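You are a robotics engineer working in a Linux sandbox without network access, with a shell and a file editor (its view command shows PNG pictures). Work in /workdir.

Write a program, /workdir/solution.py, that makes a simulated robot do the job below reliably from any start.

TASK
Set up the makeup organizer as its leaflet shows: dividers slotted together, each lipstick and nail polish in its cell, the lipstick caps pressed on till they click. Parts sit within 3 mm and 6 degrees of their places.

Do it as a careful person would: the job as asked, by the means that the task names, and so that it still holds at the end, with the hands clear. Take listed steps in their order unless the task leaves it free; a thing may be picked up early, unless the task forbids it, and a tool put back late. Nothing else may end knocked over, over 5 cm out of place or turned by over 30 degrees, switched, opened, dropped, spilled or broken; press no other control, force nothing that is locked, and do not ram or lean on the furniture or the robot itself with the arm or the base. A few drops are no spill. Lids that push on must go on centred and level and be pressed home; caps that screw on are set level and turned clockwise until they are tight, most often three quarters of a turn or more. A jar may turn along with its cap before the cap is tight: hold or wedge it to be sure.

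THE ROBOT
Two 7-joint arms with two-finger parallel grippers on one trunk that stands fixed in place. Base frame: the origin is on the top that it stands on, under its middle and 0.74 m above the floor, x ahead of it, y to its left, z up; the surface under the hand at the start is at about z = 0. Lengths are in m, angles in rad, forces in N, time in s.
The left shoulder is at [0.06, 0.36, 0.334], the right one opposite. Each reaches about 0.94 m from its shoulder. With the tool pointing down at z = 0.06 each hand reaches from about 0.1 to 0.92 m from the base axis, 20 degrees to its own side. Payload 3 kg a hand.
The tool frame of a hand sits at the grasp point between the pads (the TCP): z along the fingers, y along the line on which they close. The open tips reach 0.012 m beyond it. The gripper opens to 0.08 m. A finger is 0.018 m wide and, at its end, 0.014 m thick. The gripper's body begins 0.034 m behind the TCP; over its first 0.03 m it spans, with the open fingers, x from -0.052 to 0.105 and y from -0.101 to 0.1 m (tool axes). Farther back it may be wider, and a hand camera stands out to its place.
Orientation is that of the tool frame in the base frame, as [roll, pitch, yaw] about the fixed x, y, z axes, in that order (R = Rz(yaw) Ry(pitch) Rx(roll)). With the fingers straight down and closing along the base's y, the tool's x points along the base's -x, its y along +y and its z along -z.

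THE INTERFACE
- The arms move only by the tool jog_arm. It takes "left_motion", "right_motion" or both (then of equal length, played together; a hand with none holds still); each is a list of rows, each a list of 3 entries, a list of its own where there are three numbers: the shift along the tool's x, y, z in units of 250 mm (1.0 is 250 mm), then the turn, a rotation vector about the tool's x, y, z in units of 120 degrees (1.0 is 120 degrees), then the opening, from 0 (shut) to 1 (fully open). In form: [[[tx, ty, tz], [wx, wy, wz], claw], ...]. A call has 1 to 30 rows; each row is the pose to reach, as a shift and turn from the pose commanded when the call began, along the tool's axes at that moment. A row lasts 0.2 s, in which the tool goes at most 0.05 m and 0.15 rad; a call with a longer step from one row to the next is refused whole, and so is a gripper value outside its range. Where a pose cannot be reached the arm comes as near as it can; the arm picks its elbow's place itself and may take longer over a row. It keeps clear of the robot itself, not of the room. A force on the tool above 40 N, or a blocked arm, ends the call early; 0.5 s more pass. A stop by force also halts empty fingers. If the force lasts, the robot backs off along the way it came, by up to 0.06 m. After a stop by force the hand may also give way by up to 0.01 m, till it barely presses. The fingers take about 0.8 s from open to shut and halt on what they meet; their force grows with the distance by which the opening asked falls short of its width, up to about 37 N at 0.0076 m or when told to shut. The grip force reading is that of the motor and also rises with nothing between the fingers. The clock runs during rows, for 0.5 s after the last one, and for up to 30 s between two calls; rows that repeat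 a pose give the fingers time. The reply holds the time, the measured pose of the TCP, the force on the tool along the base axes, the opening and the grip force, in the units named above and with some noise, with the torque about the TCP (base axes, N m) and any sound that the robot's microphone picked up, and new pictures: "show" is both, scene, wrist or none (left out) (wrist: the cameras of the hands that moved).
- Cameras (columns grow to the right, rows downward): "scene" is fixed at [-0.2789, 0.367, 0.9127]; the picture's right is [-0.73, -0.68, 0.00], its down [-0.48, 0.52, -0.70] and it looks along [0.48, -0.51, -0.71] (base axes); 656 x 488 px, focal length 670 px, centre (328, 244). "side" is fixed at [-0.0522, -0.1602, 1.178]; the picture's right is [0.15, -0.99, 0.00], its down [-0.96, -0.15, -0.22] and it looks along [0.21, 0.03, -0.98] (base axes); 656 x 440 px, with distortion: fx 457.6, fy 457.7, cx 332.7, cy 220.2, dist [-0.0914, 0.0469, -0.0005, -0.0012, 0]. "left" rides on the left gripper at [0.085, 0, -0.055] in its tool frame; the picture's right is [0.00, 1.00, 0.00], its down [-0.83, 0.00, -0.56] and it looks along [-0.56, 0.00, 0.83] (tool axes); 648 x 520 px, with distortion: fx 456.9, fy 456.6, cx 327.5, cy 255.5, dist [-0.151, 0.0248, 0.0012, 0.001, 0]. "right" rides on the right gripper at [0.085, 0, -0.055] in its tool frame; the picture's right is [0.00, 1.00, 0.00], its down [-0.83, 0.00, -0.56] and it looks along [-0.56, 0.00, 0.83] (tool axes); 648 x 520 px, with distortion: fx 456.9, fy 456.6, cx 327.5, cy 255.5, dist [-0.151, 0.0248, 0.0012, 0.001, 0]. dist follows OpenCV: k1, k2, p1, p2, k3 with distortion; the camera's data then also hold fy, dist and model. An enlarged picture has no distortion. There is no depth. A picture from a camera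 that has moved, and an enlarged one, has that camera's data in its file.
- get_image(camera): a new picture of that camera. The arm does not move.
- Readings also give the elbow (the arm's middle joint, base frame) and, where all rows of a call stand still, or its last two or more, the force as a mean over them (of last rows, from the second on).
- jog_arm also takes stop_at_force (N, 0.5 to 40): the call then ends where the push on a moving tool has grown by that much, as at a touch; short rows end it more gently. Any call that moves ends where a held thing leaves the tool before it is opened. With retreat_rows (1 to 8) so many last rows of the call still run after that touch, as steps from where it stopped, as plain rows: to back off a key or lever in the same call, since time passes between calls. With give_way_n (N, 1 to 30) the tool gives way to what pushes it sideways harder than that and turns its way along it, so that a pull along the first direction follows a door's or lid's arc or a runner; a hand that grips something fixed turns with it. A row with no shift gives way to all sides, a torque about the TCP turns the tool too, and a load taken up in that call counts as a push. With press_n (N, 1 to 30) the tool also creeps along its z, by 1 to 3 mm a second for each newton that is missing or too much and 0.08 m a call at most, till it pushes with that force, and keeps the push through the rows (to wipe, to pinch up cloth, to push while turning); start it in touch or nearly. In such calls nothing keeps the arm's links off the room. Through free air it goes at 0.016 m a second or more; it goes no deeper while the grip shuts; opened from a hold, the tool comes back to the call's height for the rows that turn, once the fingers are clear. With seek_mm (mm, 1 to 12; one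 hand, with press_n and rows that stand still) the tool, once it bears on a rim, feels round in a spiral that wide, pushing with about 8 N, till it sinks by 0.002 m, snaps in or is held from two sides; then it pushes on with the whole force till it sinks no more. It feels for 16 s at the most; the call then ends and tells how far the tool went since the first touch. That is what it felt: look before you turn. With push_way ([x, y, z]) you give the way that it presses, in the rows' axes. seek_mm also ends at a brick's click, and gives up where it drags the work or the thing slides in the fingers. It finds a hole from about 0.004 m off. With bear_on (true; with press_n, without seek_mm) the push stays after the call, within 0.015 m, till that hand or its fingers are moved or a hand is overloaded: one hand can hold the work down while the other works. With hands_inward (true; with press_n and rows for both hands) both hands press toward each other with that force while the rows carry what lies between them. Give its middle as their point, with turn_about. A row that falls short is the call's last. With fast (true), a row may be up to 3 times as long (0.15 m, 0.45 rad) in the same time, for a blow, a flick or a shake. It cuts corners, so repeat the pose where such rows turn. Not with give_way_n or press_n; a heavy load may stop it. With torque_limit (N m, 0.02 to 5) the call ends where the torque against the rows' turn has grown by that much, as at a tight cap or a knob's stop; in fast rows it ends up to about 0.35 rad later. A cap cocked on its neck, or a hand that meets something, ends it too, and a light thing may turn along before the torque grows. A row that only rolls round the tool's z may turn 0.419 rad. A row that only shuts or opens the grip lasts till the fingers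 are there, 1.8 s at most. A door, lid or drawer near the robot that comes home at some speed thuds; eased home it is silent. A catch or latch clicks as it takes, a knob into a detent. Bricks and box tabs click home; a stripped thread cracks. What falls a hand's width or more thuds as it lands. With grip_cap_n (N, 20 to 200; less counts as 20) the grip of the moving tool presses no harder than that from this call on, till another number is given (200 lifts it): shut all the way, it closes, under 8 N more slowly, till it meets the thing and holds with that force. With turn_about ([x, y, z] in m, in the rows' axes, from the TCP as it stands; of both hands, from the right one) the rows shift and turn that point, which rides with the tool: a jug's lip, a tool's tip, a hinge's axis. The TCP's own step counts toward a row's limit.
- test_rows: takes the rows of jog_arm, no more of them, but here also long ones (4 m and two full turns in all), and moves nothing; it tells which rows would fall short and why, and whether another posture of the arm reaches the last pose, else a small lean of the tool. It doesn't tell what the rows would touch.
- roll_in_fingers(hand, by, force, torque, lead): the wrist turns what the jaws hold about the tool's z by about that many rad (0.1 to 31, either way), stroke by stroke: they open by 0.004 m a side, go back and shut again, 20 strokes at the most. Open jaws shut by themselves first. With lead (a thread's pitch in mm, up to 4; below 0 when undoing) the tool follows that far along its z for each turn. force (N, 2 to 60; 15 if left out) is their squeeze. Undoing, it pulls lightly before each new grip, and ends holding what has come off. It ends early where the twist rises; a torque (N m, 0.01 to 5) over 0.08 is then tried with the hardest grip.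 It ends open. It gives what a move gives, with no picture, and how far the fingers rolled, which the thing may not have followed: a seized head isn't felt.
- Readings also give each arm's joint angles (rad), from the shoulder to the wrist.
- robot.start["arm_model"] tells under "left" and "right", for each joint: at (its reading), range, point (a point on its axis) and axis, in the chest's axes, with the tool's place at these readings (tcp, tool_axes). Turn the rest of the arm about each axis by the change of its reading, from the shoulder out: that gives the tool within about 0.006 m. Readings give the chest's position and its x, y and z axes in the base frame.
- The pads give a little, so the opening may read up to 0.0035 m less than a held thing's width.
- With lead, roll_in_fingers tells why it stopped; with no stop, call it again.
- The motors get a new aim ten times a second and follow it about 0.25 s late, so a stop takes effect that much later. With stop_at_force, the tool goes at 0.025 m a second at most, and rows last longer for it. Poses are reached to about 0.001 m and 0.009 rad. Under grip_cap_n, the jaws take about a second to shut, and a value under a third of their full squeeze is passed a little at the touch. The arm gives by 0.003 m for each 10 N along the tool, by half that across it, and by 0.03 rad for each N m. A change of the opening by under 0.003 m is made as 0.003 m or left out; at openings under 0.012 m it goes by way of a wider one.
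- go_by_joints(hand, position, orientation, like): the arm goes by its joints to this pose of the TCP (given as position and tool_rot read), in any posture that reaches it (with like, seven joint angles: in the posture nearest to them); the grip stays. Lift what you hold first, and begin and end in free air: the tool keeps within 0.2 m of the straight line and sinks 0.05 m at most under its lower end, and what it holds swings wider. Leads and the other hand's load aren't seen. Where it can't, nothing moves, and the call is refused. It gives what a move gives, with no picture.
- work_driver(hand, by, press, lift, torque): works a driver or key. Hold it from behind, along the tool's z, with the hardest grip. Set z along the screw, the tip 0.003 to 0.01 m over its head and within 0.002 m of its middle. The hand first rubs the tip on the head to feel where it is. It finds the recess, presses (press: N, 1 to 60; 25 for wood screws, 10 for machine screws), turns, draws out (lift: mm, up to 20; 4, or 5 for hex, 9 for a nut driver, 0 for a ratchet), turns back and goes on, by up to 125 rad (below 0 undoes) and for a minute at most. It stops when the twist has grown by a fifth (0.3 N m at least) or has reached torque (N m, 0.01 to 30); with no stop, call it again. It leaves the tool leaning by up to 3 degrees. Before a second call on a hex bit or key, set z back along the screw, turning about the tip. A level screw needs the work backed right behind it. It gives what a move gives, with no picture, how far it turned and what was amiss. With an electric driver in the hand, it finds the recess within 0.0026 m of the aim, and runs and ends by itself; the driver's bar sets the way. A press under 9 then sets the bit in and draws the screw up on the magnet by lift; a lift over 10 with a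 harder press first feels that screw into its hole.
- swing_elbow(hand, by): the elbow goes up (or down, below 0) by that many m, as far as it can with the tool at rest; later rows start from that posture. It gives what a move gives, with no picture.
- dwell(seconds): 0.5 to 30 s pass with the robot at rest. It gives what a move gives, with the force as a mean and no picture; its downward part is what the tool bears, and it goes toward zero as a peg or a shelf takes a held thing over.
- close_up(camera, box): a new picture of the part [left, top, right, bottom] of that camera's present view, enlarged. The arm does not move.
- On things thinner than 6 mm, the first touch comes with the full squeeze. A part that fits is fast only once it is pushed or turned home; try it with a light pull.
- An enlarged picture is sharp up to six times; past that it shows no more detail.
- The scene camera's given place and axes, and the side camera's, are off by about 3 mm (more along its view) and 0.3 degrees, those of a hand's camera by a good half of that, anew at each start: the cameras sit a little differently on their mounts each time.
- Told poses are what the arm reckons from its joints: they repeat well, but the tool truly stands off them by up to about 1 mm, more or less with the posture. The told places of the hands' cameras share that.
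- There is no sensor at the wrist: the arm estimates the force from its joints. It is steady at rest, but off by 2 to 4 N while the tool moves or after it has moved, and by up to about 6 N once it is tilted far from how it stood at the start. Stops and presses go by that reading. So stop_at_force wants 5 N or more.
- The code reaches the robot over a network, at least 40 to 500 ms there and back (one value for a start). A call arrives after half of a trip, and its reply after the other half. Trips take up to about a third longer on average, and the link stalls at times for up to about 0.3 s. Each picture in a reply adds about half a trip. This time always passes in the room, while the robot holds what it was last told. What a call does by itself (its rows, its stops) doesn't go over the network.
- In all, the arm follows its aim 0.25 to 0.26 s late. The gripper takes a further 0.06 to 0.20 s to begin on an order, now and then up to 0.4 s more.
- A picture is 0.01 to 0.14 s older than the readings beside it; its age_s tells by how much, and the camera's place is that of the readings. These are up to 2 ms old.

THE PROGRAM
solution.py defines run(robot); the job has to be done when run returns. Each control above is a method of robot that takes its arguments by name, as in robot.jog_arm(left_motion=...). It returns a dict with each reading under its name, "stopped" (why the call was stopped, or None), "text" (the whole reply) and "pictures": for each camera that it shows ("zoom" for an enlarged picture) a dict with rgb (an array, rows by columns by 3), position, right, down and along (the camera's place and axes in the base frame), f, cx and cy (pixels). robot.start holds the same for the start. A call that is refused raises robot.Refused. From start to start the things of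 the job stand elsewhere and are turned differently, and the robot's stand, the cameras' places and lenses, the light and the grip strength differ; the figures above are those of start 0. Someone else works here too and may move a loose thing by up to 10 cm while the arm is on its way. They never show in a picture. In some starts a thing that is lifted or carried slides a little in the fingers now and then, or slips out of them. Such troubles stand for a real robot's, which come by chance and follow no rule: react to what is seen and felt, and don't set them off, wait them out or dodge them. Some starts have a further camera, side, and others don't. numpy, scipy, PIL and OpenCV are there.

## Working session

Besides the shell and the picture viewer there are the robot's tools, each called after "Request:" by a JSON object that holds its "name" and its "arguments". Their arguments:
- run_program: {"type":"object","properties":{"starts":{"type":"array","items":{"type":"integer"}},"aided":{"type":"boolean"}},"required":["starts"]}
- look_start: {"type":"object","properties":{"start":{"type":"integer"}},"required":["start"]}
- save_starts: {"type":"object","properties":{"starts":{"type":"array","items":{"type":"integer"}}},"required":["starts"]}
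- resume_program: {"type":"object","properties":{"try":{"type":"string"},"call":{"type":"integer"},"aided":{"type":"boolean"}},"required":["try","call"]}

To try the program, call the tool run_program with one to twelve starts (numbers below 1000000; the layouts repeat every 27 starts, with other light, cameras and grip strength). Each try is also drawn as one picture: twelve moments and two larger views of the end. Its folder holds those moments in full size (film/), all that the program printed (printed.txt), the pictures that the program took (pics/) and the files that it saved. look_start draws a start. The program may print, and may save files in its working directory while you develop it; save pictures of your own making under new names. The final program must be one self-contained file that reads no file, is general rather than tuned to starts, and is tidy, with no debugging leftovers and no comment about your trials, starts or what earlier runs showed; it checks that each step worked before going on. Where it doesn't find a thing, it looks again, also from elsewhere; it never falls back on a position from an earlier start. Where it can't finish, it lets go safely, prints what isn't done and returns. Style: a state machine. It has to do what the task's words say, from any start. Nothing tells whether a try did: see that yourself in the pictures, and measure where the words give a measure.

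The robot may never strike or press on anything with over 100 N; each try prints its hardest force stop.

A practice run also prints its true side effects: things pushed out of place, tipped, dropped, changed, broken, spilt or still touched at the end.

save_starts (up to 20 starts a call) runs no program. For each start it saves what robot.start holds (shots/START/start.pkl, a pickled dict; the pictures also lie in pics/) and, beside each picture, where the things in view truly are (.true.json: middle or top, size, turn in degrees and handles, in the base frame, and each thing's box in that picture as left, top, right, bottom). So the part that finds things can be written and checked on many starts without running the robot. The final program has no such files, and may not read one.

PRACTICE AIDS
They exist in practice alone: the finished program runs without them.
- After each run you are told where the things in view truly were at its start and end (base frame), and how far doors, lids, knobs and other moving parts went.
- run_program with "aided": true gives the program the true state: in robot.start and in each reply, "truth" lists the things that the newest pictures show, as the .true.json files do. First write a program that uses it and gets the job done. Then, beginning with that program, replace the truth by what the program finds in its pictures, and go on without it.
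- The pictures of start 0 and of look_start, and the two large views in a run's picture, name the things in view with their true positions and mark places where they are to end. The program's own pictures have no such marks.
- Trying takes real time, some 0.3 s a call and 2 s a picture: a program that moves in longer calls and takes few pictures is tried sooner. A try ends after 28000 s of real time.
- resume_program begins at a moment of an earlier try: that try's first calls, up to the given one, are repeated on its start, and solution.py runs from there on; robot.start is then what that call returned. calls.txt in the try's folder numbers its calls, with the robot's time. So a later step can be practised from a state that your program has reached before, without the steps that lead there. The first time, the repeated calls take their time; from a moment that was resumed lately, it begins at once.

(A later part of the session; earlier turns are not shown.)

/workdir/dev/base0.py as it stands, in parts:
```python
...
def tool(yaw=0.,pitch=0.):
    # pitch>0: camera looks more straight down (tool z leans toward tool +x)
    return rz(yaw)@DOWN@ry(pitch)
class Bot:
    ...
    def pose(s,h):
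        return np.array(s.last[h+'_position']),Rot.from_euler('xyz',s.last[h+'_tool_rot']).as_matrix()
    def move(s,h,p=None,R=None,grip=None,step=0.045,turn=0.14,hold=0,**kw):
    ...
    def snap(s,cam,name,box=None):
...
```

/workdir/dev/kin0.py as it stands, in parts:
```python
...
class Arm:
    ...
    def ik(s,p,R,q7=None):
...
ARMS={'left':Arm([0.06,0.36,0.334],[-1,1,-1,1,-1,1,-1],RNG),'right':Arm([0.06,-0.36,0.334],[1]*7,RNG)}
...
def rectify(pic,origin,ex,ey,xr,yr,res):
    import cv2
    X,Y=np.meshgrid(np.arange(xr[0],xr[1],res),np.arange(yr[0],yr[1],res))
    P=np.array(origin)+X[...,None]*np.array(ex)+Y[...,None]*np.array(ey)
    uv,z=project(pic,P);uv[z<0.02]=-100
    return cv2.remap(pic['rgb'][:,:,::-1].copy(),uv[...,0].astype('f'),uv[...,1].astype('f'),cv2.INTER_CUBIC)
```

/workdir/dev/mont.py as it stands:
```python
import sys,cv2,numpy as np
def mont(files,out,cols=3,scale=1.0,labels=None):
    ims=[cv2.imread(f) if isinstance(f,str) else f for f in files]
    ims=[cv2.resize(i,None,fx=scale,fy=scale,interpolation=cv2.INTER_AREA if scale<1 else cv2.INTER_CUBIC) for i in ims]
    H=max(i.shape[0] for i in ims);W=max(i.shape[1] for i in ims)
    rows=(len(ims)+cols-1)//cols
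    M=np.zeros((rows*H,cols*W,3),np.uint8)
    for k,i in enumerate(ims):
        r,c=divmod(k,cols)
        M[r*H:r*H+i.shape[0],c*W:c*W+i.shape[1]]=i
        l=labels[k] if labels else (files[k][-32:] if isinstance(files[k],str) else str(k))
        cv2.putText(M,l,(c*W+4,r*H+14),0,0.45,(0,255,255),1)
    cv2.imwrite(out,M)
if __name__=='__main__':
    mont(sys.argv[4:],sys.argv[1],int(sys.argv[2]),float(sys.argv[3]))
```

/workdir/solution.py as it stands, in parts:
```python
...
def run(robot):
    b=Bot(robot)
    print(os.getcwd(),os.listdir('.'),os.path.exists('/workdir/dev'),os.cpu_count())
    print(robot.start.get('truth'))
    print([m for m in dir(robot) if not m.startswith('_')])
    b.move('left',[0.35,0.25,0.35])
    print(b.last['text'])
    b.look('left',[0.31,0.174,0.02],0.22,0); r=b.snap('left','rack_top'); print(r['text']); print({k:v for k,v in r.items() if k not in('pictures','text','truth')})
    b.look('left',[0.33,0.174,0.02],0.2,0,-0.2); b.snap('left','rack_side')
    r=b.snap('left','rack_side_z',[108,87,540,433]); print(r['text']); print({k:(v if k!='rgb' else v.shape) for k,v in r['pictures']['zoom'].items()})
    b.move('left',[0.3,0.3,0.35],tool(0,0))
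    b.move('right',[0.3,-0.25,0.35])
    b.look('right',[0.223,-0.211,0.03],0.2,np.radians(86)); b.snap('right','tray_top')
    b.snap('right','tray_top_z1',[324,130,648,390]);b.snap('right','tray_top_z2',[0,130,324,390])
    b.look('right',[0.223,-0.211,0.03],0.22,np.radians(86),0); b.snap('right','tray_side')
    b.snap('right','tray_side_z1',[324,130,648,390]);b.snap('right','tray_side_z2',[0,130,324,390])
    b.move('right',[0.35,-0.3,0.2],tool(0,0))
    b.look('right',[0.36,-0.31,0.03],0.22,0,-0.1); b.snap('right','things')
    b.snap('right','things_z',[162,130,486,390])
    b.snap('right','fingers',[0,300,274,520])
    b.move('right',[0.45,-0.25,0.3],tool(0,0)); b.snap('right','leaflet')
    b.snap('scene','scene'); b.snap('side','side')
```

View /workdir/tmp/m1.png

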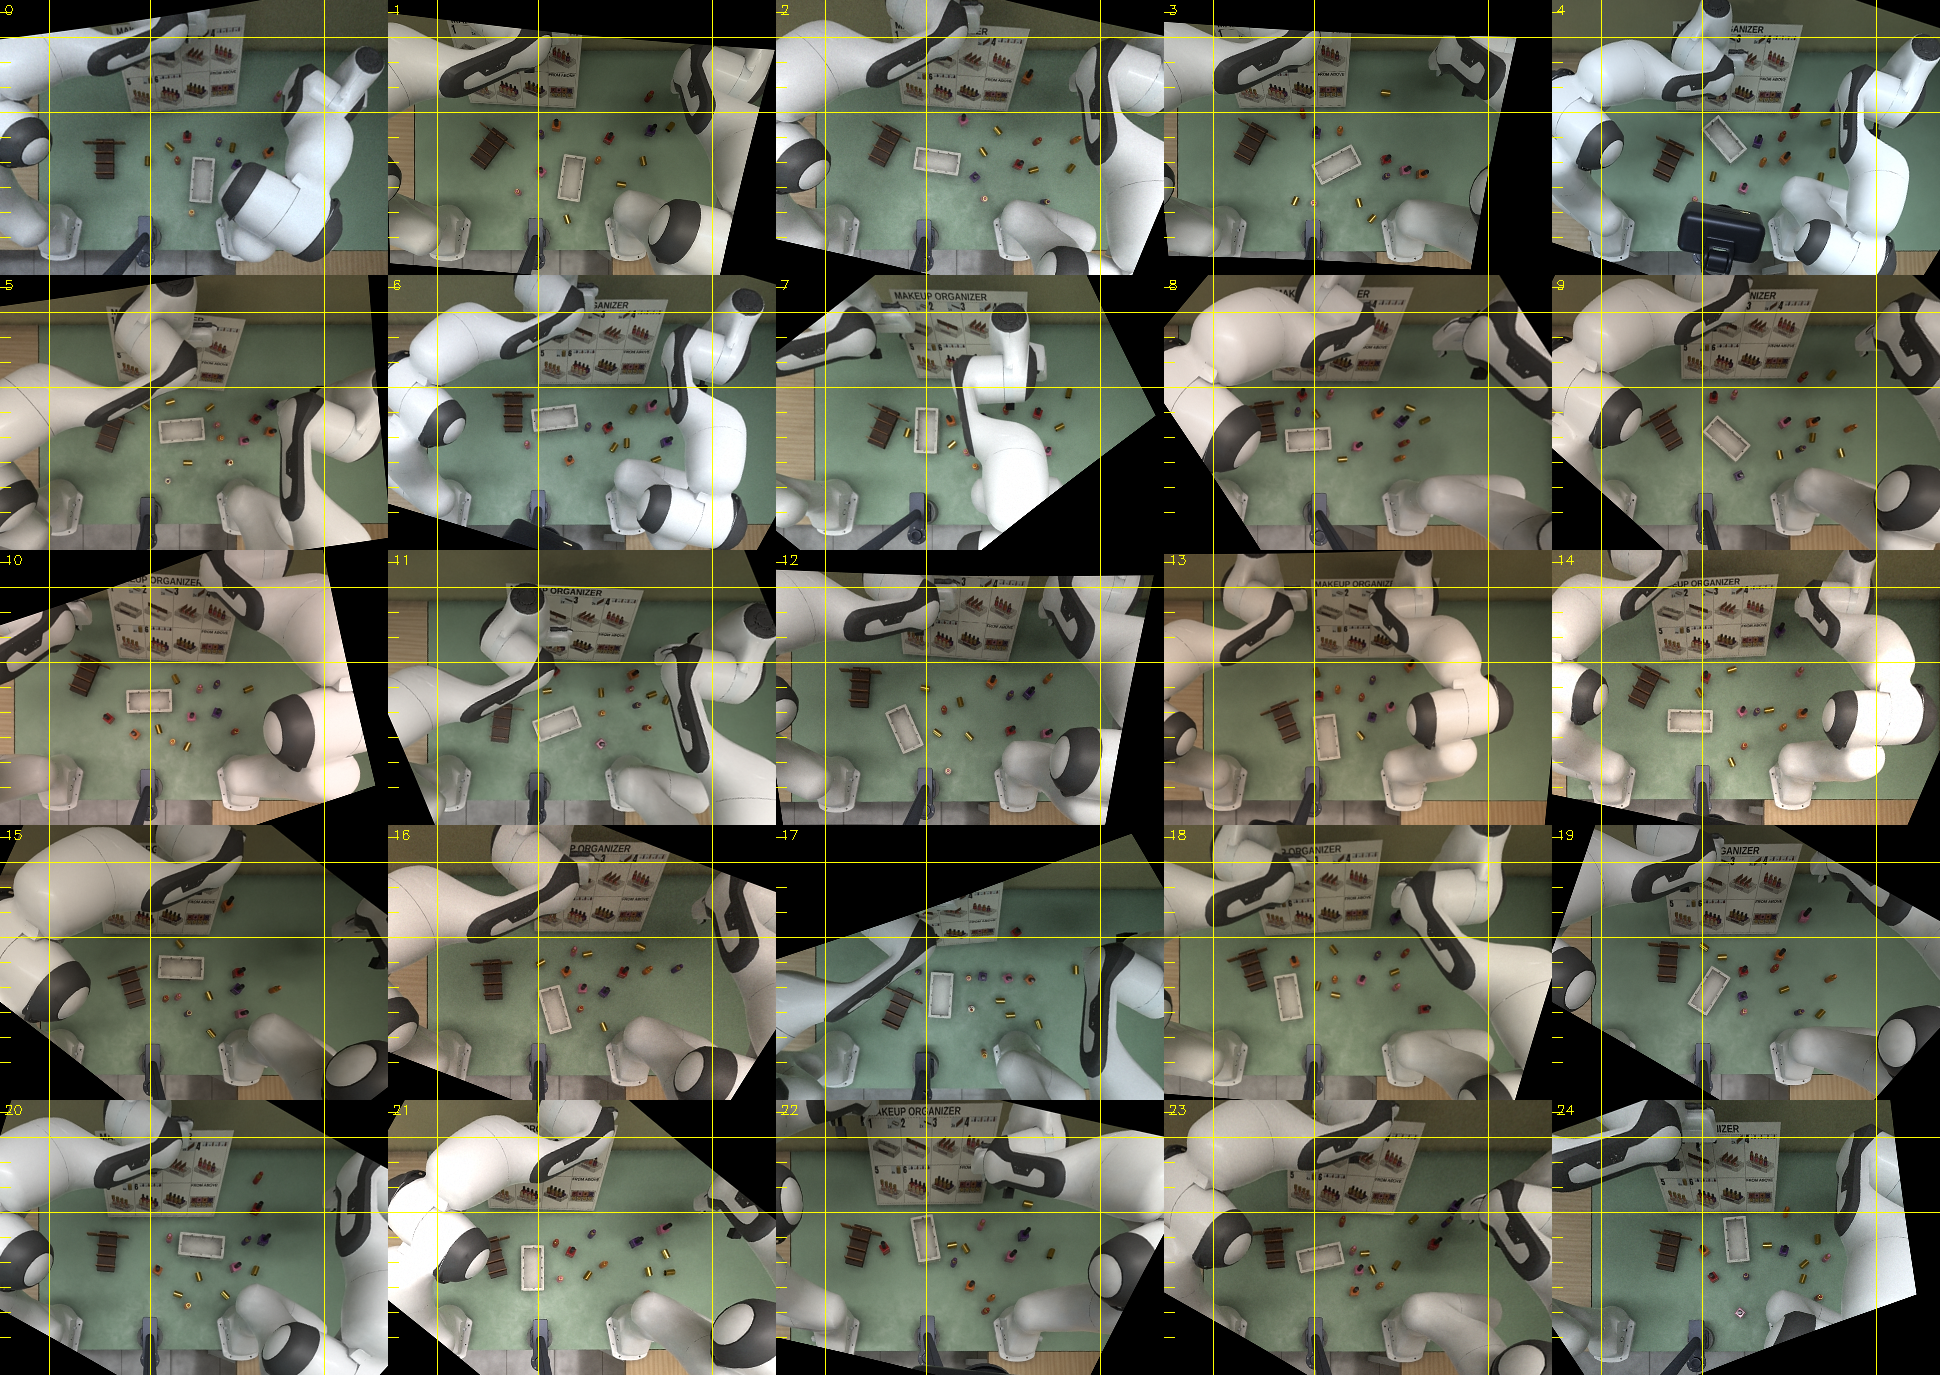

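```bash
cd /workdir; cat > dev/t3.py <<'E'
import sys;sys.path.insert(0,'dev')
from kin0 import *
import pickle,cv2
from mont import mont
np.set_printoptions(precision=4,suppress=True)
L=lambda n:pickle.load(open(f'runs/003_start0/{n}.pkl','rb'))
def grid(im,xr,yr,res,st=0.005):
    for x in np.arange(np.ceil(xr[0]/st)*st,xr[1],st):
        u=int(round((x-xr[0])/res));cv2.line(im,(u,0),(u,12),(0,255,255));
        if round(x/st)%2==0:cv2.putText(im,'%d'%round(x*1e3),(u-8,24),0,0.4,(0,255,255))
    for y in np.arange(np.ceil(yr[0]/st)*st,yr[1],st):
        u=int(round((y-yr[0])/res));cv2.line(im,(0,u),(12,u),(0,255,255));
        if round(y/st)%2==0:cv2.putText(im,'%d'%round(y*1e3),(14,u+4),0,0.4,(0,255,255))
    return im
if __name__=='__main__':
    a=np.radians(176);ex=[np.cos(a),np.sin(a),0];ey=[np.sin(a),-np.cos(a),0]
    i1=rectify(L('tray_top_z1'),[0.223,-0.211,0.033],ex,ey,(-0.095,0.095),(-0.05,0.05),0.0001)
    i2=rectify(L('tray_top_z2'),[0.223,-0.211,0.033],ex,ey,(-0.095,0.095),(-0.05,0.05),0.0001)
    cv2.imwrite('tmp/m1.png',grid(np.maximum(i1,i2),(-0.095,0.095),(-0.05,0.05),0.0001))
    i1=rectify(L('rack_side_z'),[0.368,0.174,0.0],[0,1,0],[0,0,-1],(-0.095,0.095),(-0.045,0.005),0.0001)
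    i2=rectify(L('rack_side_z'),[0.288,0.174,0.0],[0,1,0],[0,0,-1],(-0.095,0.095),(-0.045,0.005),0.0001)
    cv2.imwrite('tmp/m2.png',np.vstack([grid(cv2.convertScaleAbs(i,alpha=2),(-0.095,0.095),(-0.045,0.005),0.0001) for i in (i1,i2)]))
E
python3 dev/t3.py
```

```text
(no output)
```

View /workdir/tmp/m1.png

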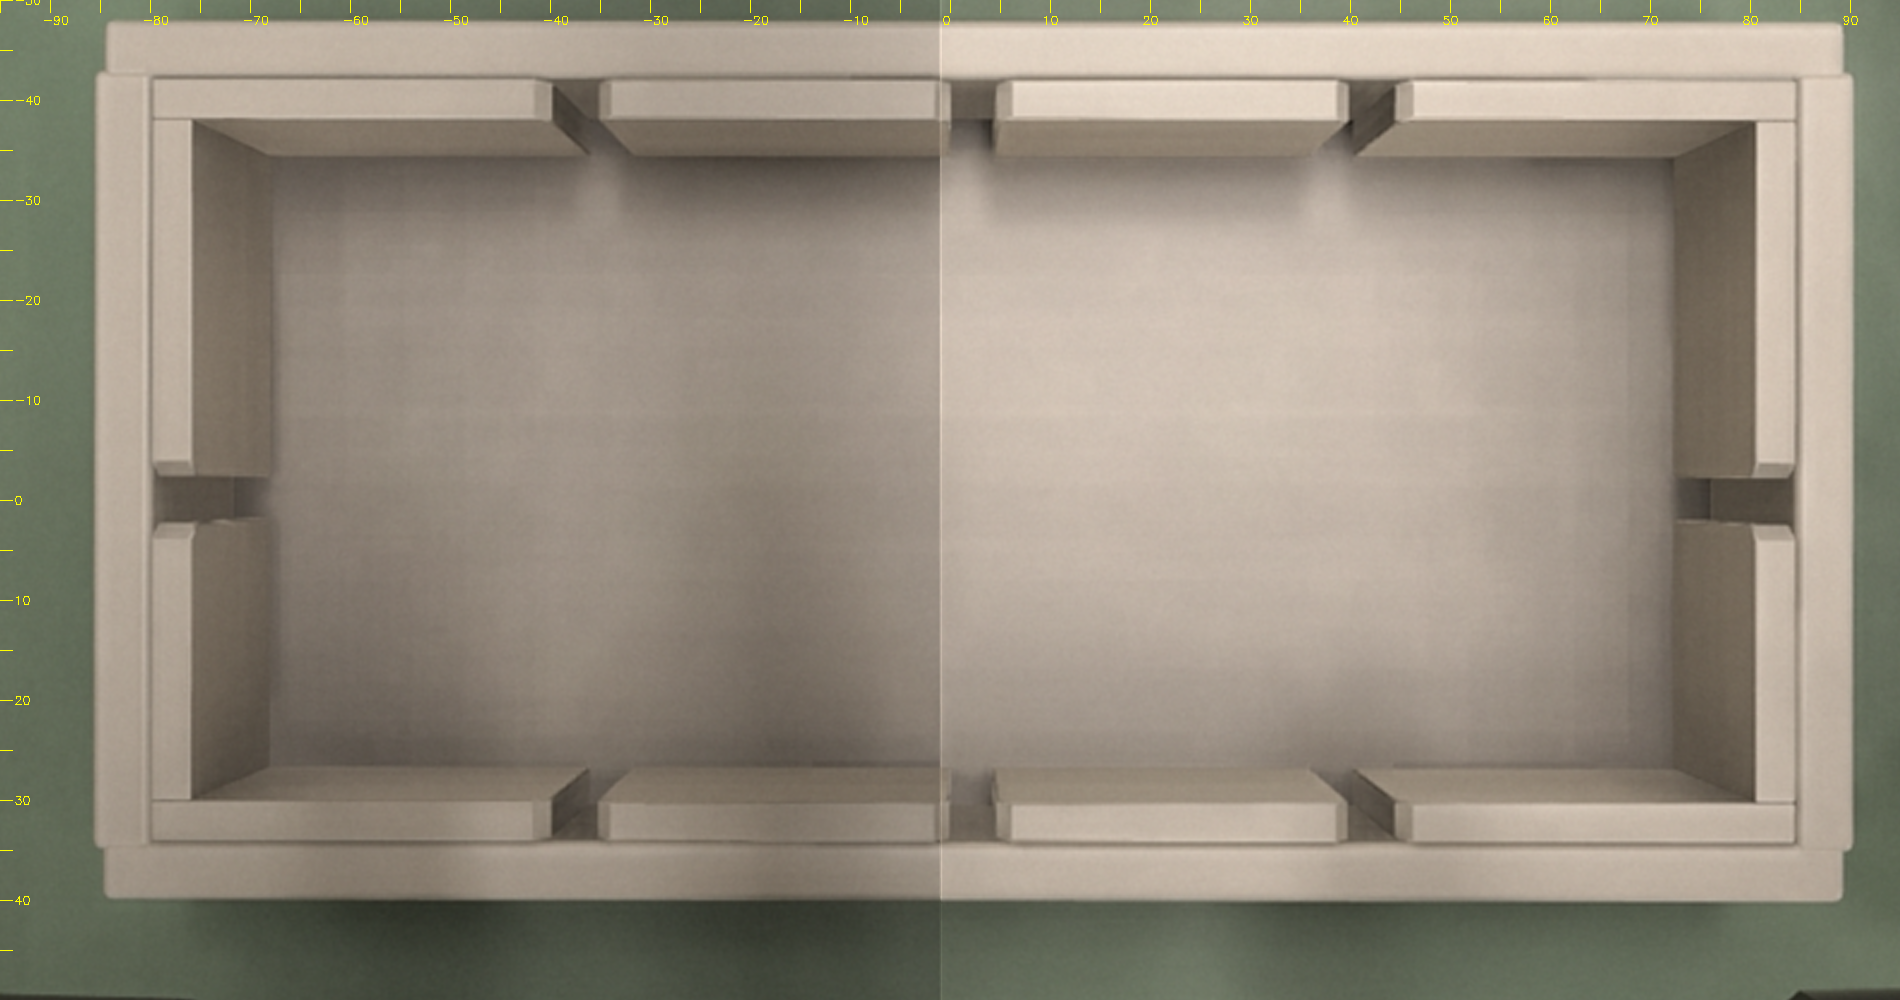

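View /workdir/tmp/m2.png

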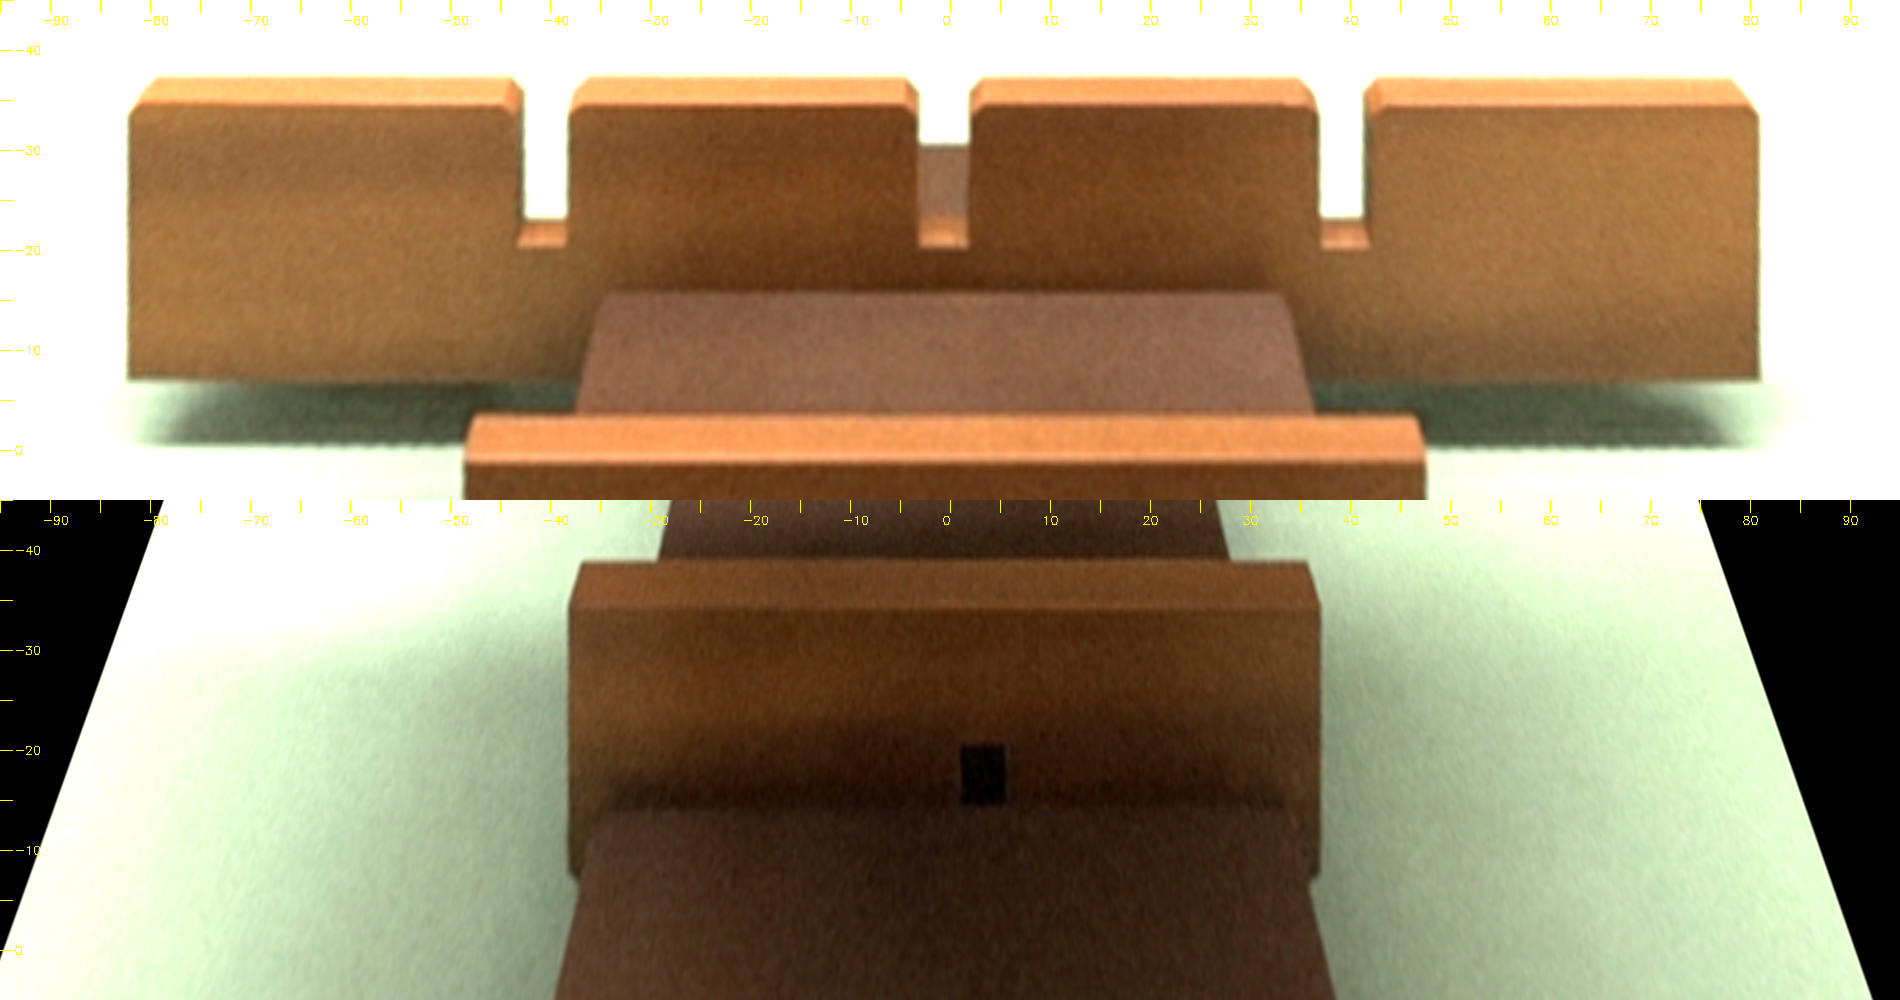

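```bash
cd /workdir; cat dev/base0.py dev/kin0.py > solution.py; cat >> solution.py <<'E'
np.set_printoptions(precision=3,suppress=True,linewidth=200)
def short(r): return ' | '.join(l for l in r['text'].split('\n') if not l.startswith(('left_','right_','chest','time')))
def run(robot):
    b=Bot(robot); h='right'; A=ARMS[h]
    def gbj(p,R,like=None):
        kw={} if like is None else dict(like=[float(x) for x in like])
        try:
            t=b.last['time']
            b.last=robot.go_by_joints(hand=h,position=list(map(float,p)),orientation=Rot.from_matrix(R).as_euler('xyz').tolist(),**kw)
            rep('gbj %.1fs'%(b.last['time']-t),p,R); print('   like',like,short(b.last))
        except robot.Refused as e: print('refused',p,e)
    def rep(tag,p,R):
        p1,R1=b.pose(h)
        print(tag,'err',np.round((p1-p)*1e3,1),np.round(np.degrees(Rot.from_matrix(R1@R.T).as_rotvec()),2),'q',np.array(b.last[h+'_joint angles']),'F',b.last[h+'_ft_force'])
    def best(p,R):
        Q=A.ik(np.array(p),R); return Q[np.argmin(abs(Q[:,2])+abs(Q[:,4]))]
    b.move('left',[0.4,0.4,0.35])
    R=tool(0,0);p=np.array([0.42,-0.4,0.2]);gbj(p,R,best(p,R))
    for i in range(3):
        b.last=robot.dwell(seconds=1);rep('dwell',p,R)
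    def jog(d,n=1,hold=0,**kw):
        nonlocal p
        d=np.array(d)*1e-3;p=p+d;l=R.T@d
        b.last=robot.jog_arm(right_motion=[[(l*min(k,n)/n/0.25).tolist(),[0,0,0],1] for k in range(1,n+1+hold)],**kw);rep('jog %s n%d h%d'%(d*1e3,n,hold),p,R)
    for i in range(3): jog([0,0,0])
    for i in range(6): jog([0.3,0,0])
    for i in range(4): jog([-0.5,0,0])
    for i in range(4): jog([0,0.5,0])
    for i in range(4): jog([0,0,-5])
    jog([0,0,-40],4);
    for i in range(2):
        b.last=robot.dwell(seconds=1);rep('dwell',p,R)
    jog([0,0,60],4,4);jog([0,0,-60],4,4);jog([0,0,60],2,0);jog([0,0,0],1,4);jog([0,0,-60],10,0,stop_at_force=8);jog([0,0,60],10,0)
    jog([50,0,0],2);jog([-50,0,0],2);jog([0,50,0],2);jog([0,-50,0],2)
    print(b.last['text'])
    R=tool(1.5,0);p=np.array([0.25,0.0,0.2]);gbj(p,R,best(p,R))
    jog([0,0,-60],4,4);jog([0,0,60],4,4)
    R=tool(-1.5,0);p=np.array([0.3,-0.6,0.2]);gbj(p,R,best(p,R))
    jog([0,0,-60],4,4);jog([0,0,60],4,4)
    for r in (0.28,0.25,0.22,0.19,0.16,0.13):
        R=tool(np.pi-0.8,0);p=np.array([0.06+r*np.cos(0.8),-0.36-r*np.sin(0.8),0.16]);gbj(p,R)
        t=robot.test_rows(right_motion=[[[0,0,0.11/0.25],[0,0,0],1]]);print(r,t)
    b.snap('scene','scene')
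E
```

```text
(no output)
```

Request:
{"name": "run_program", "arguments": {"starts": [3]}}

```text
start 3: the program ran to its end; ended at 80 s after 58 calls; force stops 0; side effects: none; picture: runs/004_start3/film.png
truly, at the start (base frame, m): makeup organizer middle [0.288, -0.088, 0.017], turned -63.0 degrees; long divider middle [0.428, 0.22, 0.022], turned -118.0 degrees; short divider middle [0.393, 0.239, 0.022], turned -118.0 degrees; short divider middle [0.357, 0.258, 0.022], turned -118.0 degrees; short divider middle [0.322, 0.277, 0.022], turned -118.0 degrees; red lipstick middle [0.487, 0.043, 0.033], turned -20.0 degrees; red nail polish middle [0.309, -0.281, 0.036], turned -169.0 degrees; pink lipstick middle [0.139, 0.001, 0.033], turned -70.0 degrees; pink nail polish middle [0.267, -0.356, 0.036], turned 97.0 degrees; orange lipstick middle [0.42, -0.102, 0.033], turned 140.0 degrees; orange nail polish middle [0.253, -0.421, 0.036], turned 1.0 degrees; purple lipstick middle [0.243, -0.281, 0.033], turned 135.0 degrees; purple nail polish middle [0.413, -0.011, 0.036], turned 169.0 degrees; lipstick cap middle [0.148, 0.073, 0.012], turned 156.0 degrees; lipstick cap middle [0.142, -0.177, 0.012], turned 16.0 degrees; lipstick cap middle [0.078, -0.228, 0.012], turned 139.0 degrees
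truly, at the end (base frame, m): makeup organizer middle [0.288, -0.088, 0.017], turned -63.0 degrees; long divider middle [0.428, 0.22, 0.022], turned -118.0 degrees; short divider middle [0.393, 0.239, 0.022], turned -118.0 degrees; short divider middle [0.357, 0.258, 0.022], turned -118.0 degrees; short divider middle [0.322, 0.277, 0.022], turned -118.0 degrees; red lipstick middle [0.487, 0.043, 0.033], turned -20.0 degrees; red nail polish middle [0.309, -0.281, 0.036], turned -169.0 degrees; pink lipstick middle [0.139, 0.001, 0.033], turned -70.0 degrees; pink nail polish middle [0.267, -0.356, 0.036], turned 97.0 degrees; orange lipstick middle [0.42, -0.102, 0.033], turned 140.0 degrees; orange nail polish middle [0.253, -0.421, 0.036], turned 1.0 degrees; purple lipstick middle [0.243, -0.281, 0.033], turned 135.0 degrees; purple nail polish middle [0.413, -0.011, 0.036], turned 169.0 degrees; lipstick cap middle [0.148, 0.073, 0.012], turned 156.0 degrees; lipstick cap middle [0.142, -0.177, 0.012], turned 16.0 degrees; lipstick cap middle [0.078, -0.228, 0.012], turned 139.0 degrees
-0.79  -0.415  0.005  2.886  0.003  0.671  0.712] 
jog [  0.   0. -60.] n4 h4 err [-0.3 -0.1  0.3] [ 0.   -0.03  0.37] q [-0.771 -0.213 -0.017  2.918 -0.007  0.436  0.714] F [-0.2, 0.3, -1.1]
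jog [ 0.  0. 60.] n4 h4 err [0.1 0.5 0. ] [ 0.   -0.03  0.37] q [-0.77  -0.417 -0.017  2.887 -0.01   0.672  0.717] F [-0.6, 0.5, -0.3]
gbj 4.7s err [ 0.2  0.3 -0.6] [-0.23 -0.51  0.  ] q [ 0.553  0.141 -1.443  2.562 -2.873 -0.569 -0.316] F [0.3, 0.6, -1.8]
   like None 
0.28 {'stopped': None, 'text': 'every row is in reach', 'every row is in reach': '', 'pictures': {}}
gbj 1.7s err [-0.1  0.4 -0.1] [-0.27  0.03 -0.06] q [ 0.96   0.204 -1.885  2.665 -2.779 -0.567 -0.44 ] F [-0.5, 1.0, -0.4]
   like None 
0.25 {'stopped': None, 'text': 'every row is in reach', 'every row is in reach': '', 'pictures': {}}
gbj 1.4s err [0.4 0.6 0. ] [-0.02 -0.15  0.11] q [ 1.159  0.286 -2.131  2.772 -2.681 -0.572 -0.588] F [-0.5, 1.1, -1.0]
   like None 
0.22 {'stopped': None, 'text': 'every row is in reach', 'every row is in reach': '', 'pictures': {}}
gbj 1.3s err [-0.2 -0.5  0. ] [-0.1  -0.23  0.11] q [ 1.323  0.351 -2.33   2.869 -2.656 -0.571 -0.658] F [-0.3, 0.8, -0.6]
   like None 
0.19 {'stopped': None, 'text': "right hand would fall short: row 1 (row 1: the arm would meet the robot's body; short by 0.067 m and 0.0 rad; another posture of the arm reaches the last pose)", 'right hand would fall short': "row 1 (row 1: the arm would meet the robot's body; short by 0.067 m and 0.0 rad; another posture of the arm reaches the last pose)", 'pictures': {}}
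gbj 5.8s err [ 0.1 -0.  -0.3] [ 0.14 -0.15  0.11] q [-1.655 -0.408  0.63   2.957 -2.688 -0.569 -0.656] F [-0.3, 0.7, -0.8]
   like None 
0.16 {'stopped': None, 'text': "right hand would fall short: row 1 (row 1: the arm would meet the robot's body; short by 0.06 m and 0.0 rad; another posture of the arm reaches the last pose)", 'right hand would fall short': "row 1 (row 1: the arm would meet the robot's body; short by 0.06 m and 0.0 rad; another posture of the arm reaches the last pose)", 'pictures': {}}
refused [ 0.151 -0.453  0.16 ] it found no way there; nothing moved
0.13 {'stopped': None, 'text': "right hand would fall short: row 1 (row 1: the arm would meet the robot's body; short by 0.06 m and 0.0 rad; another posture of the arm reaches the last pose)", 'right hand would fall short': "row 1 (row 1: the arm would meet the robot's body; short by 0.06 m and 0.0 rad; another posture of the arm reaches the last pose)", 'pictures': {}}
```

```bash
cd /workdir; cat $(ls -d runs/* | tail -1)/printed.txt | cut -c1-400
```

```text
move left [0.4  0.4  0.35] err mm [ 0.9 -0.3 -0.3] deg [-0.    0.    0.06] None F [1.5, -1.0, 0.6] gap 0.08 t 3.2
gbj 1.4s err [-0.3  0.1  0.5] [ 0.03 -0.11  0.03] q [-0.145 -0.34   0.038  2.819  0.021  0.661 -0.126] F [-0.6, 0.6, -0.3]
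   like [-0.151 -0.337  0.044  2.818  0.024  0.661 -0.128] 
dwell err [-0.1  0.1  0.5] [0.03 0.   0.15] q [-0.145 -0.339  0.038  2.817  0.021  0.663 -0.126] F [-0.6, 0.5, -0.4]
dwell err [-0.1  0.1  0.5] [0.03 0.   0.15] q [-0.145 -0.339  0.038  2.817  0.021  0.663 -0.126] F [-0.6, 0.5, -0.4]
dwell err [-0.1  0.1  0.5] [0.03 0.   0.15] q [-0.145 -0.339  0.038  2.817  0.021  0.663 -0.126] F [-0.6, 0.5, -0.4]
jog [0. 0. 0.] n1 h0 err [-0.1  0.1  0.5] [0.03 0.   0.15] q [-0.145 -0.339  0.038  2.817  0.021  0.663 -0.126] F [-0.6, 0.5, -0.3]
jog [0. 0. 0.] n1 h0 err [-0.1  0.1  0.5] [0.03 0.   0.15] q [-0.145 -0.339  0.038  2.817  0.021  0.663 -0.126] F [-0.6, 0.5, -0.3]
jog [0. 0. 0.] n1 h0 err [-0.1  0.1  0.5] [0.03 0.   0.15] q [-0.145 -0.339  0.038  2.817  0.021  0.663 -0.126] F [-0.6, 0.5, -0.4]
jog [0.3 0.  0. ] n1 h0 err [-0.4  0.1  0.5] [0.03 0.   0.15] q [-0.145 -0.339  0.038  2.817  0.021  0.663 -0.126] F [-0.6, 0.5, -0.4]
jog [0.3 0.  0. ] n1 h0 err [0.2 0.1 0.4] [0.03 0.   0.15] q [-0.145 -0.335  0.038  2.813  0.021  0.663 -0.126] F [-1.3, 0.3, -0.5]
jog [0.3 0.  0. ] n1 h0 err [-0.1  0.1  0.3] [0.03 0.   0.15] q [-0.145 -0.335  0.038  2.813  0.021  0.663 -0.126] F [-1.3, 0.2, -0.5]
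jog [0.3 0.  0. ] n1 h0 err [-0.4  0.1  0.3] [0.03 0.   0.15] q [-0.145 -0.335  0.038  2.813  0.021  0.663 -0.126] F [-1.3, 0.3, -0.5]
jog [0.3 0.  0. ] n1 h0 err [0.3 0.  0.3] [0.03 0.   0.15] q [-0.145 -0.332  0.038  2.812  0.021  0.663 -0.126] F [-1.7, 0.5, -0.6]
jog [0.3 0.  0. ] n1 h0 err [-0.1  0.   0.2] [0.03 0.   0.15] q [-0.145 -0.332  0.038  2.812  0.021  0.663 -0.126] F [-1.7, 0.4, -0.7]
jog [-0.5  0.   0. ] n1 h0 err [0.4 0.  0.2] [0.03 0.   0.15] q [-0.145 -0.332  0.038  2.812  0.021  0.663 -0.126] F [-1.8, 0.4, -0.7]
jog [-0.5  0.   0. ] n1 h0 err [-0.   0.   0.3] [0.03 0.   0.15] q [-0.145 -0.335  0.038  2.815  0.021  0.663 -0.126] F [-1.4, 0.7, -1.5]
jog [-0.5  0.   0. ] n1 h0 err [0.6 0.  0.4] [0.03 0.   0.15] q [-0.145 -0.335  0.038  2.813  0.021  0.663 -0.126] F [-1.4, 0.7, -1.5]
jog [-0.5  0.   0. ] n1 h0 err [-0.   0.1  0.2] [0.03 0.   0.15] q [-0.145 -0.339  0.038  2.817  0.021  0.663 -0.126] F [-0.7, 0.6, -0.5]
jog [0.  0.5 0. ] n1 h0 err [ 0.1 -0.4  0.2] [0.03 0.   0.15] q [-0.145 -0.339  0.038  2.817  0.021  0.663 -0.126] F [-0.7, 0.7, -0.6]
jog [0.  0.5 0. ] n1 h0 err [0.2 0.1 0.1] [0.03 0.   0.15] q [-0.145 -0.339  0.04   2.817  0.021  0.663 -0.124] F [-1.0, 0.6, -0.9]
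jog [0.  0.5 0. ] n1 h0 err [ 0.2 -0.4  0.1] [0.03 0.   0.15] q [-0.145 -0.339  0.04   2.817  0.021  0.663 -0.124] F [-0.9, 0.7, -0.9]
jog [0.  0.5 0. ] n1 h0 err [0.2 0.1 0.1] [0.03 0.   0.15] q [-0.143 -0.339  0.042  2.817  0.023  0.663 -0.122] F [-0.5, 0.5, -0.7]
jog [ 0.  0. -5.] n1 h0 err [ 0.5  0.1 -0.4] [0.03 0.11 0.15] q [-0.143 -0.321  0.042  2.82   0.023  0.644 -0.122] F [-0.1, -0.3, 0.1]
jog [ 0.  0. -5.] n1 h0 err [-0.   0.  -0.3] [0.03 0.   0.15] q [-0.143 -0.311  0.042  2.827  0.021  0.625 -0.122] F [-1.5, 0.9, 0.0]
jog [ 0.  0. -5.] n1 h0 err [ 0.3  0.2 -0.4] [0.03 0.11 0.15] q [-0.143 -0.293  0.042  2.829  0.021  0.607 -0.12 ] F [-1.0, 1.3, -1.0]
jog [ 0.  0. -5.] n1 h0 err [0.2 0.2 0. ] [0.03 0.   0.15] q [-0.143 -0.279  0.042  2.831  0.021  0.59  -0.12 ] F [-0.9, 0.7, -1.3]
jog [  0.   0. -40.] n4 h0 err [-0.   0.1 -0.1] [0.03 0.11 0.15] q [-0.145 -0.148  0.044  2.847  0.016  0.443 -0.117] F [-0.4, 0.7, -0.9]
dwell err [-0.   0.1  0.1] [0.03 0.   0.15] q [-0.145 -0.148  0.044  2.847  0.016  0.443 -0.117] F [-0.3, 0.6, -0.9]
dwell err [-0.   0.1  0.1] [0.03 0.   0.15] q [-0.145 -0.148  0.044  2.847  0.016  0.443 -0.117] F [-0.5, 0.7, -0.9]
jog [ 0.  0. 60.] n4 h4 err [-0.1 -0.2 -0.1] [0.03 0.   0.15] q [-0.14  -0.339  0.038  2.819  0.021  0.661 -0.12 ] F [-1.5, 0.9, -0.5]
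jog [  0.   0. -60.] n4 h4 err [ 0.2 -0.2  0.2] [0.03 0.   0.15] q [-0.141 -0.148  0.04   2.847  0.014  0.443 -0.115] F [-0.3, 1.8, 0.3]
jog [ 0.  0. 60.] n2 h0 err [-0.4 -0.2 -0.1] [0.03 0.   0.15] q [-0.138 -0.34   0.035  2.82   0.019  0.661 -0.12 ] F [-0.2, 0.5, -0.1]
jog [0. 0. 0.] n1 h4 err [-0.2 -0.2 -0.4] [0.03 0.   0.15] q [-0.138 -0.339  0.035  2.819  0.019  0.661 -0.12 ] F [-0.2, 0.5, 0.1]
jog [  0.   0. -60.] n10 h0 err [ 0.1 -0.3 -0.1] [0.03 0.11 0.15] q [-0.14  -0.148  0.037  2.847  0.012  0.443 -0.115] F [-2.0, 0.4, -1.0]
jog [ 0.  0. 60.] n10 h0 err [-0.2 -0.5  0.1] [0.03 0.   0.15] q [-0.134 -0.339  0.031  2.819  0.017  0.661 -0.119] F [-1.5, 0.5, -2.0]
jog [50.  0.  0.] n2 h0 err [-0.   0.1  0.1] [0.03 0.23 0.09] q [-0.131 -0.183  0.04   2.663  0.01   0.665 -0.103] F [-1.9, 1.2, -0.1]
jog [-50.   0.   0.] n2 h0 err [-0.6  0.1 -0.5] [ 0.03 -0.11 -0.03] q [-0.131 -0.34   0.03   2.822  0.016  0.658 -0.117] F [-0.6, -0.7, -0.5]
jog [ 0. 50.  0.] n2 h0 err [-0.4  0.1 -0.1] [-0.09  0.11  0.09] q [-0.065 -0.347  0.11   2.824  0.056  0.663 -0.007] F [-1.0, -0.5, -0.4]
jog [  0. -50.   0.] n2 h0 err [-0.3  0.4  0. ] [0.09 0.   0.09] q [-0.127 -0.339  0.026  2.819  0.017  0.661 -0.119] F [-1.1, 1.7, -0.3]
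time: 49.2
left_position: [0.4009, 0.3997, 0.35]
left_tool_rot: [3.142, 0.0, -3.14]
left_ft_force: [2.2, 0.1, 0.2]
left_wrist_torque: [-0.1, 0.17, 0.05]
left_finger_gap: 0.08
left_grasp_force: 0.1
left_joint angles: [0.206, -0.693, -0.284, 2.639, -0.195, 1.182, 0.059]
left_elbow: [-0.0729, 0.411, 0.628]
right_position: [0.4195, -0.3976, 0.2]
right_tool_rot: [3.14, 0.0, -3.14]
right_ft_force: [-1.1, 1.7, -0.3]
right_wrist_torque: [-0.27, 0.0, -0.03]
right_finger_gap: 0.08
right_grasp_force: 0.0
right_joint angles: [-0.127, -0.339, 0.026, 2.819, 0.017, 0.661, -0.119]
right_elbow: [0.0332, -0.3539, 0.6592]
right joints allow a turn about the tool's z of: [2.967, -4.363]
chest position: [0.0, -0.0, 0.334]
chest axes: [[1.0, 0.0, 0.0], [0.0, 1.0, 0.0], [0.0, 0.0, 1.0]]
gbj 2.9s err [-0.2  0.2 -0.7] [-0.11  0.1  -0.02] q [ 1.086 -0.195  0.002  2.679  0.     0.66  -0.414] F [-1.4, -0.4, -0.4]
   like [ 1.114 -0.198 -0.03   2.681 -0.01   0.659 -0.408] 
jog [  0.   0. -60.] n4 h4 err [-0.1  0.4  0.1] [ 0.01  0.09 -0.14] q [ 1.077 -0.031  0.009  2.705  0.003  0.471 -0.415] F [0.3, 0.1, 0.1]
jog [ 0.  0. 60.] n4 h4 err [-0.2 -0.3  0. ] [-0.05  0.1  -0.14] q [ 1.068 -0.199  0.017  2.681  0.009  0.661 -0.419] F [-0.8, 0.0, -0.6]
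gbj 3.8s err [-0.4  0.3 -0.2] [ 0.01 -0.09  0.25] q [-0.775 -0.417 -0.014  2.889 -0.005  0.67   0.714] F [-0.9, 0.6, -1.2]
   like [-0.79  -0.415  0.005  2.886  0.003  0.671  0.712] 
jog [  0.   0. -60.] n4 h4 err [-0.3 -0.1  0.3] [ 0.   -0.03  0.37] q [-0.771 -0.213 -0.017  2.918 -0.007  0.436  0.714] F [-0.2, 0.3, -1.1]
jog [ 0.  0. 60.] n4 h4 err [0.1 0.5 0. ] [ 0.   -0.03  0.37] q [-0.77  -0.417 -0.017  2.887 -0.01   0.672  0.717] F [-0.6, 0.5, -0.3]
gbj 4.7s err [ 0.2  0.3 -0.6] [-0.23 -0.51  0.  ] q [ 0.553  0.141 -1.443  2.562 -2.873 -0.569 -0.316] F [0.3, 0.6, -1.8]
   like None 
0.28 {'stopped': None, 'text': 'every row is in reach', 'every row is in reach': '', 'pictures': {}}
gbj 1.7s err [-0.1  0.4 -0.1] [-0.27  0.03 -0.06] q [ 0.96   0.204 -1.885  2.665 -2.779 -0.567 -0.44 ] F [-0.5, 1.0, -0.4]
   like None 
0.25 {'stopped': None, 'text': 'every row is in reach', 'every row is in reach': '', 'pictures': {}}
gbj 1.4s err [0.4 0.6 0. ] [-0.02 -0.15  0.11] q [ 1.159  0.286 -2.131  2.772 -2.681 -0.572 -0.588] F [-0.5, 1.1, -1.0]
   like None 
0.22 {'stopped': None, 'text': 'every row is in reach', 'every row is in reach': '', 'pictures': {}}
gbj 1.3s err [-0.2 -0.5  0. ] [-0.1  -0.23  0.11] q [ 1.323  0.351 -2.33   2.869 -2.656 -0.571 -0.658] F [-0.3, 0.8, -0.6]
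   like None 
0.19 {'stopped': None, 'text': "right hand would fall short: row 1 (row 1: the arm would meet the robot's body; short by 0.067 m and 0.0 rad; another posture of the arm reaches the last pose)", 'right hand would fall short': "row 1 (row 1: the arm would meet the robot's body; short by 0.067 m and 0.0 rad; another posture of the arm reaches the last pose)", 'pictures': {}}
gbj 5.8s err [ 0.1 -0.  -0.3] [ 0.14 -0.15  0.11] q [-1.655 -0.408  0.63   2.957 -2.688 -0.569 -0.656] F [-0.3, 0.7, -0.8]
   like None 
0.16 {'stopped': None, 'text': "right hand would fall short: row 1 (row 1: the arm would meet the robot's body; short by 0.06 m and 0.0 rad; another posture of the arm reaches the last pose)", 'right hand would fall short': "row 1 (row 1: the arm would meet the robot's body; short by 0.06 m and 0.0 rad; another posture of the arm reaches the last pose)", 'pictures': {}}
refused [ 0.151 -0.453  0.16 ] it found no way there; nothing moved
0.13 {'stopped': None, 'text': "right hand would fall short: row 1 (row 1: the arm would meet the robot's body; short by 0.06 m and 0.0 rad; another posture of the arm reaches the last pose)", 'right hand would fall short': "row 1 (row 1: the arm would meet the robot's body; short by 0.06 m and 0.0 rad; another posture of the arm reaches the last pose)", 'pictures': {}}
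```

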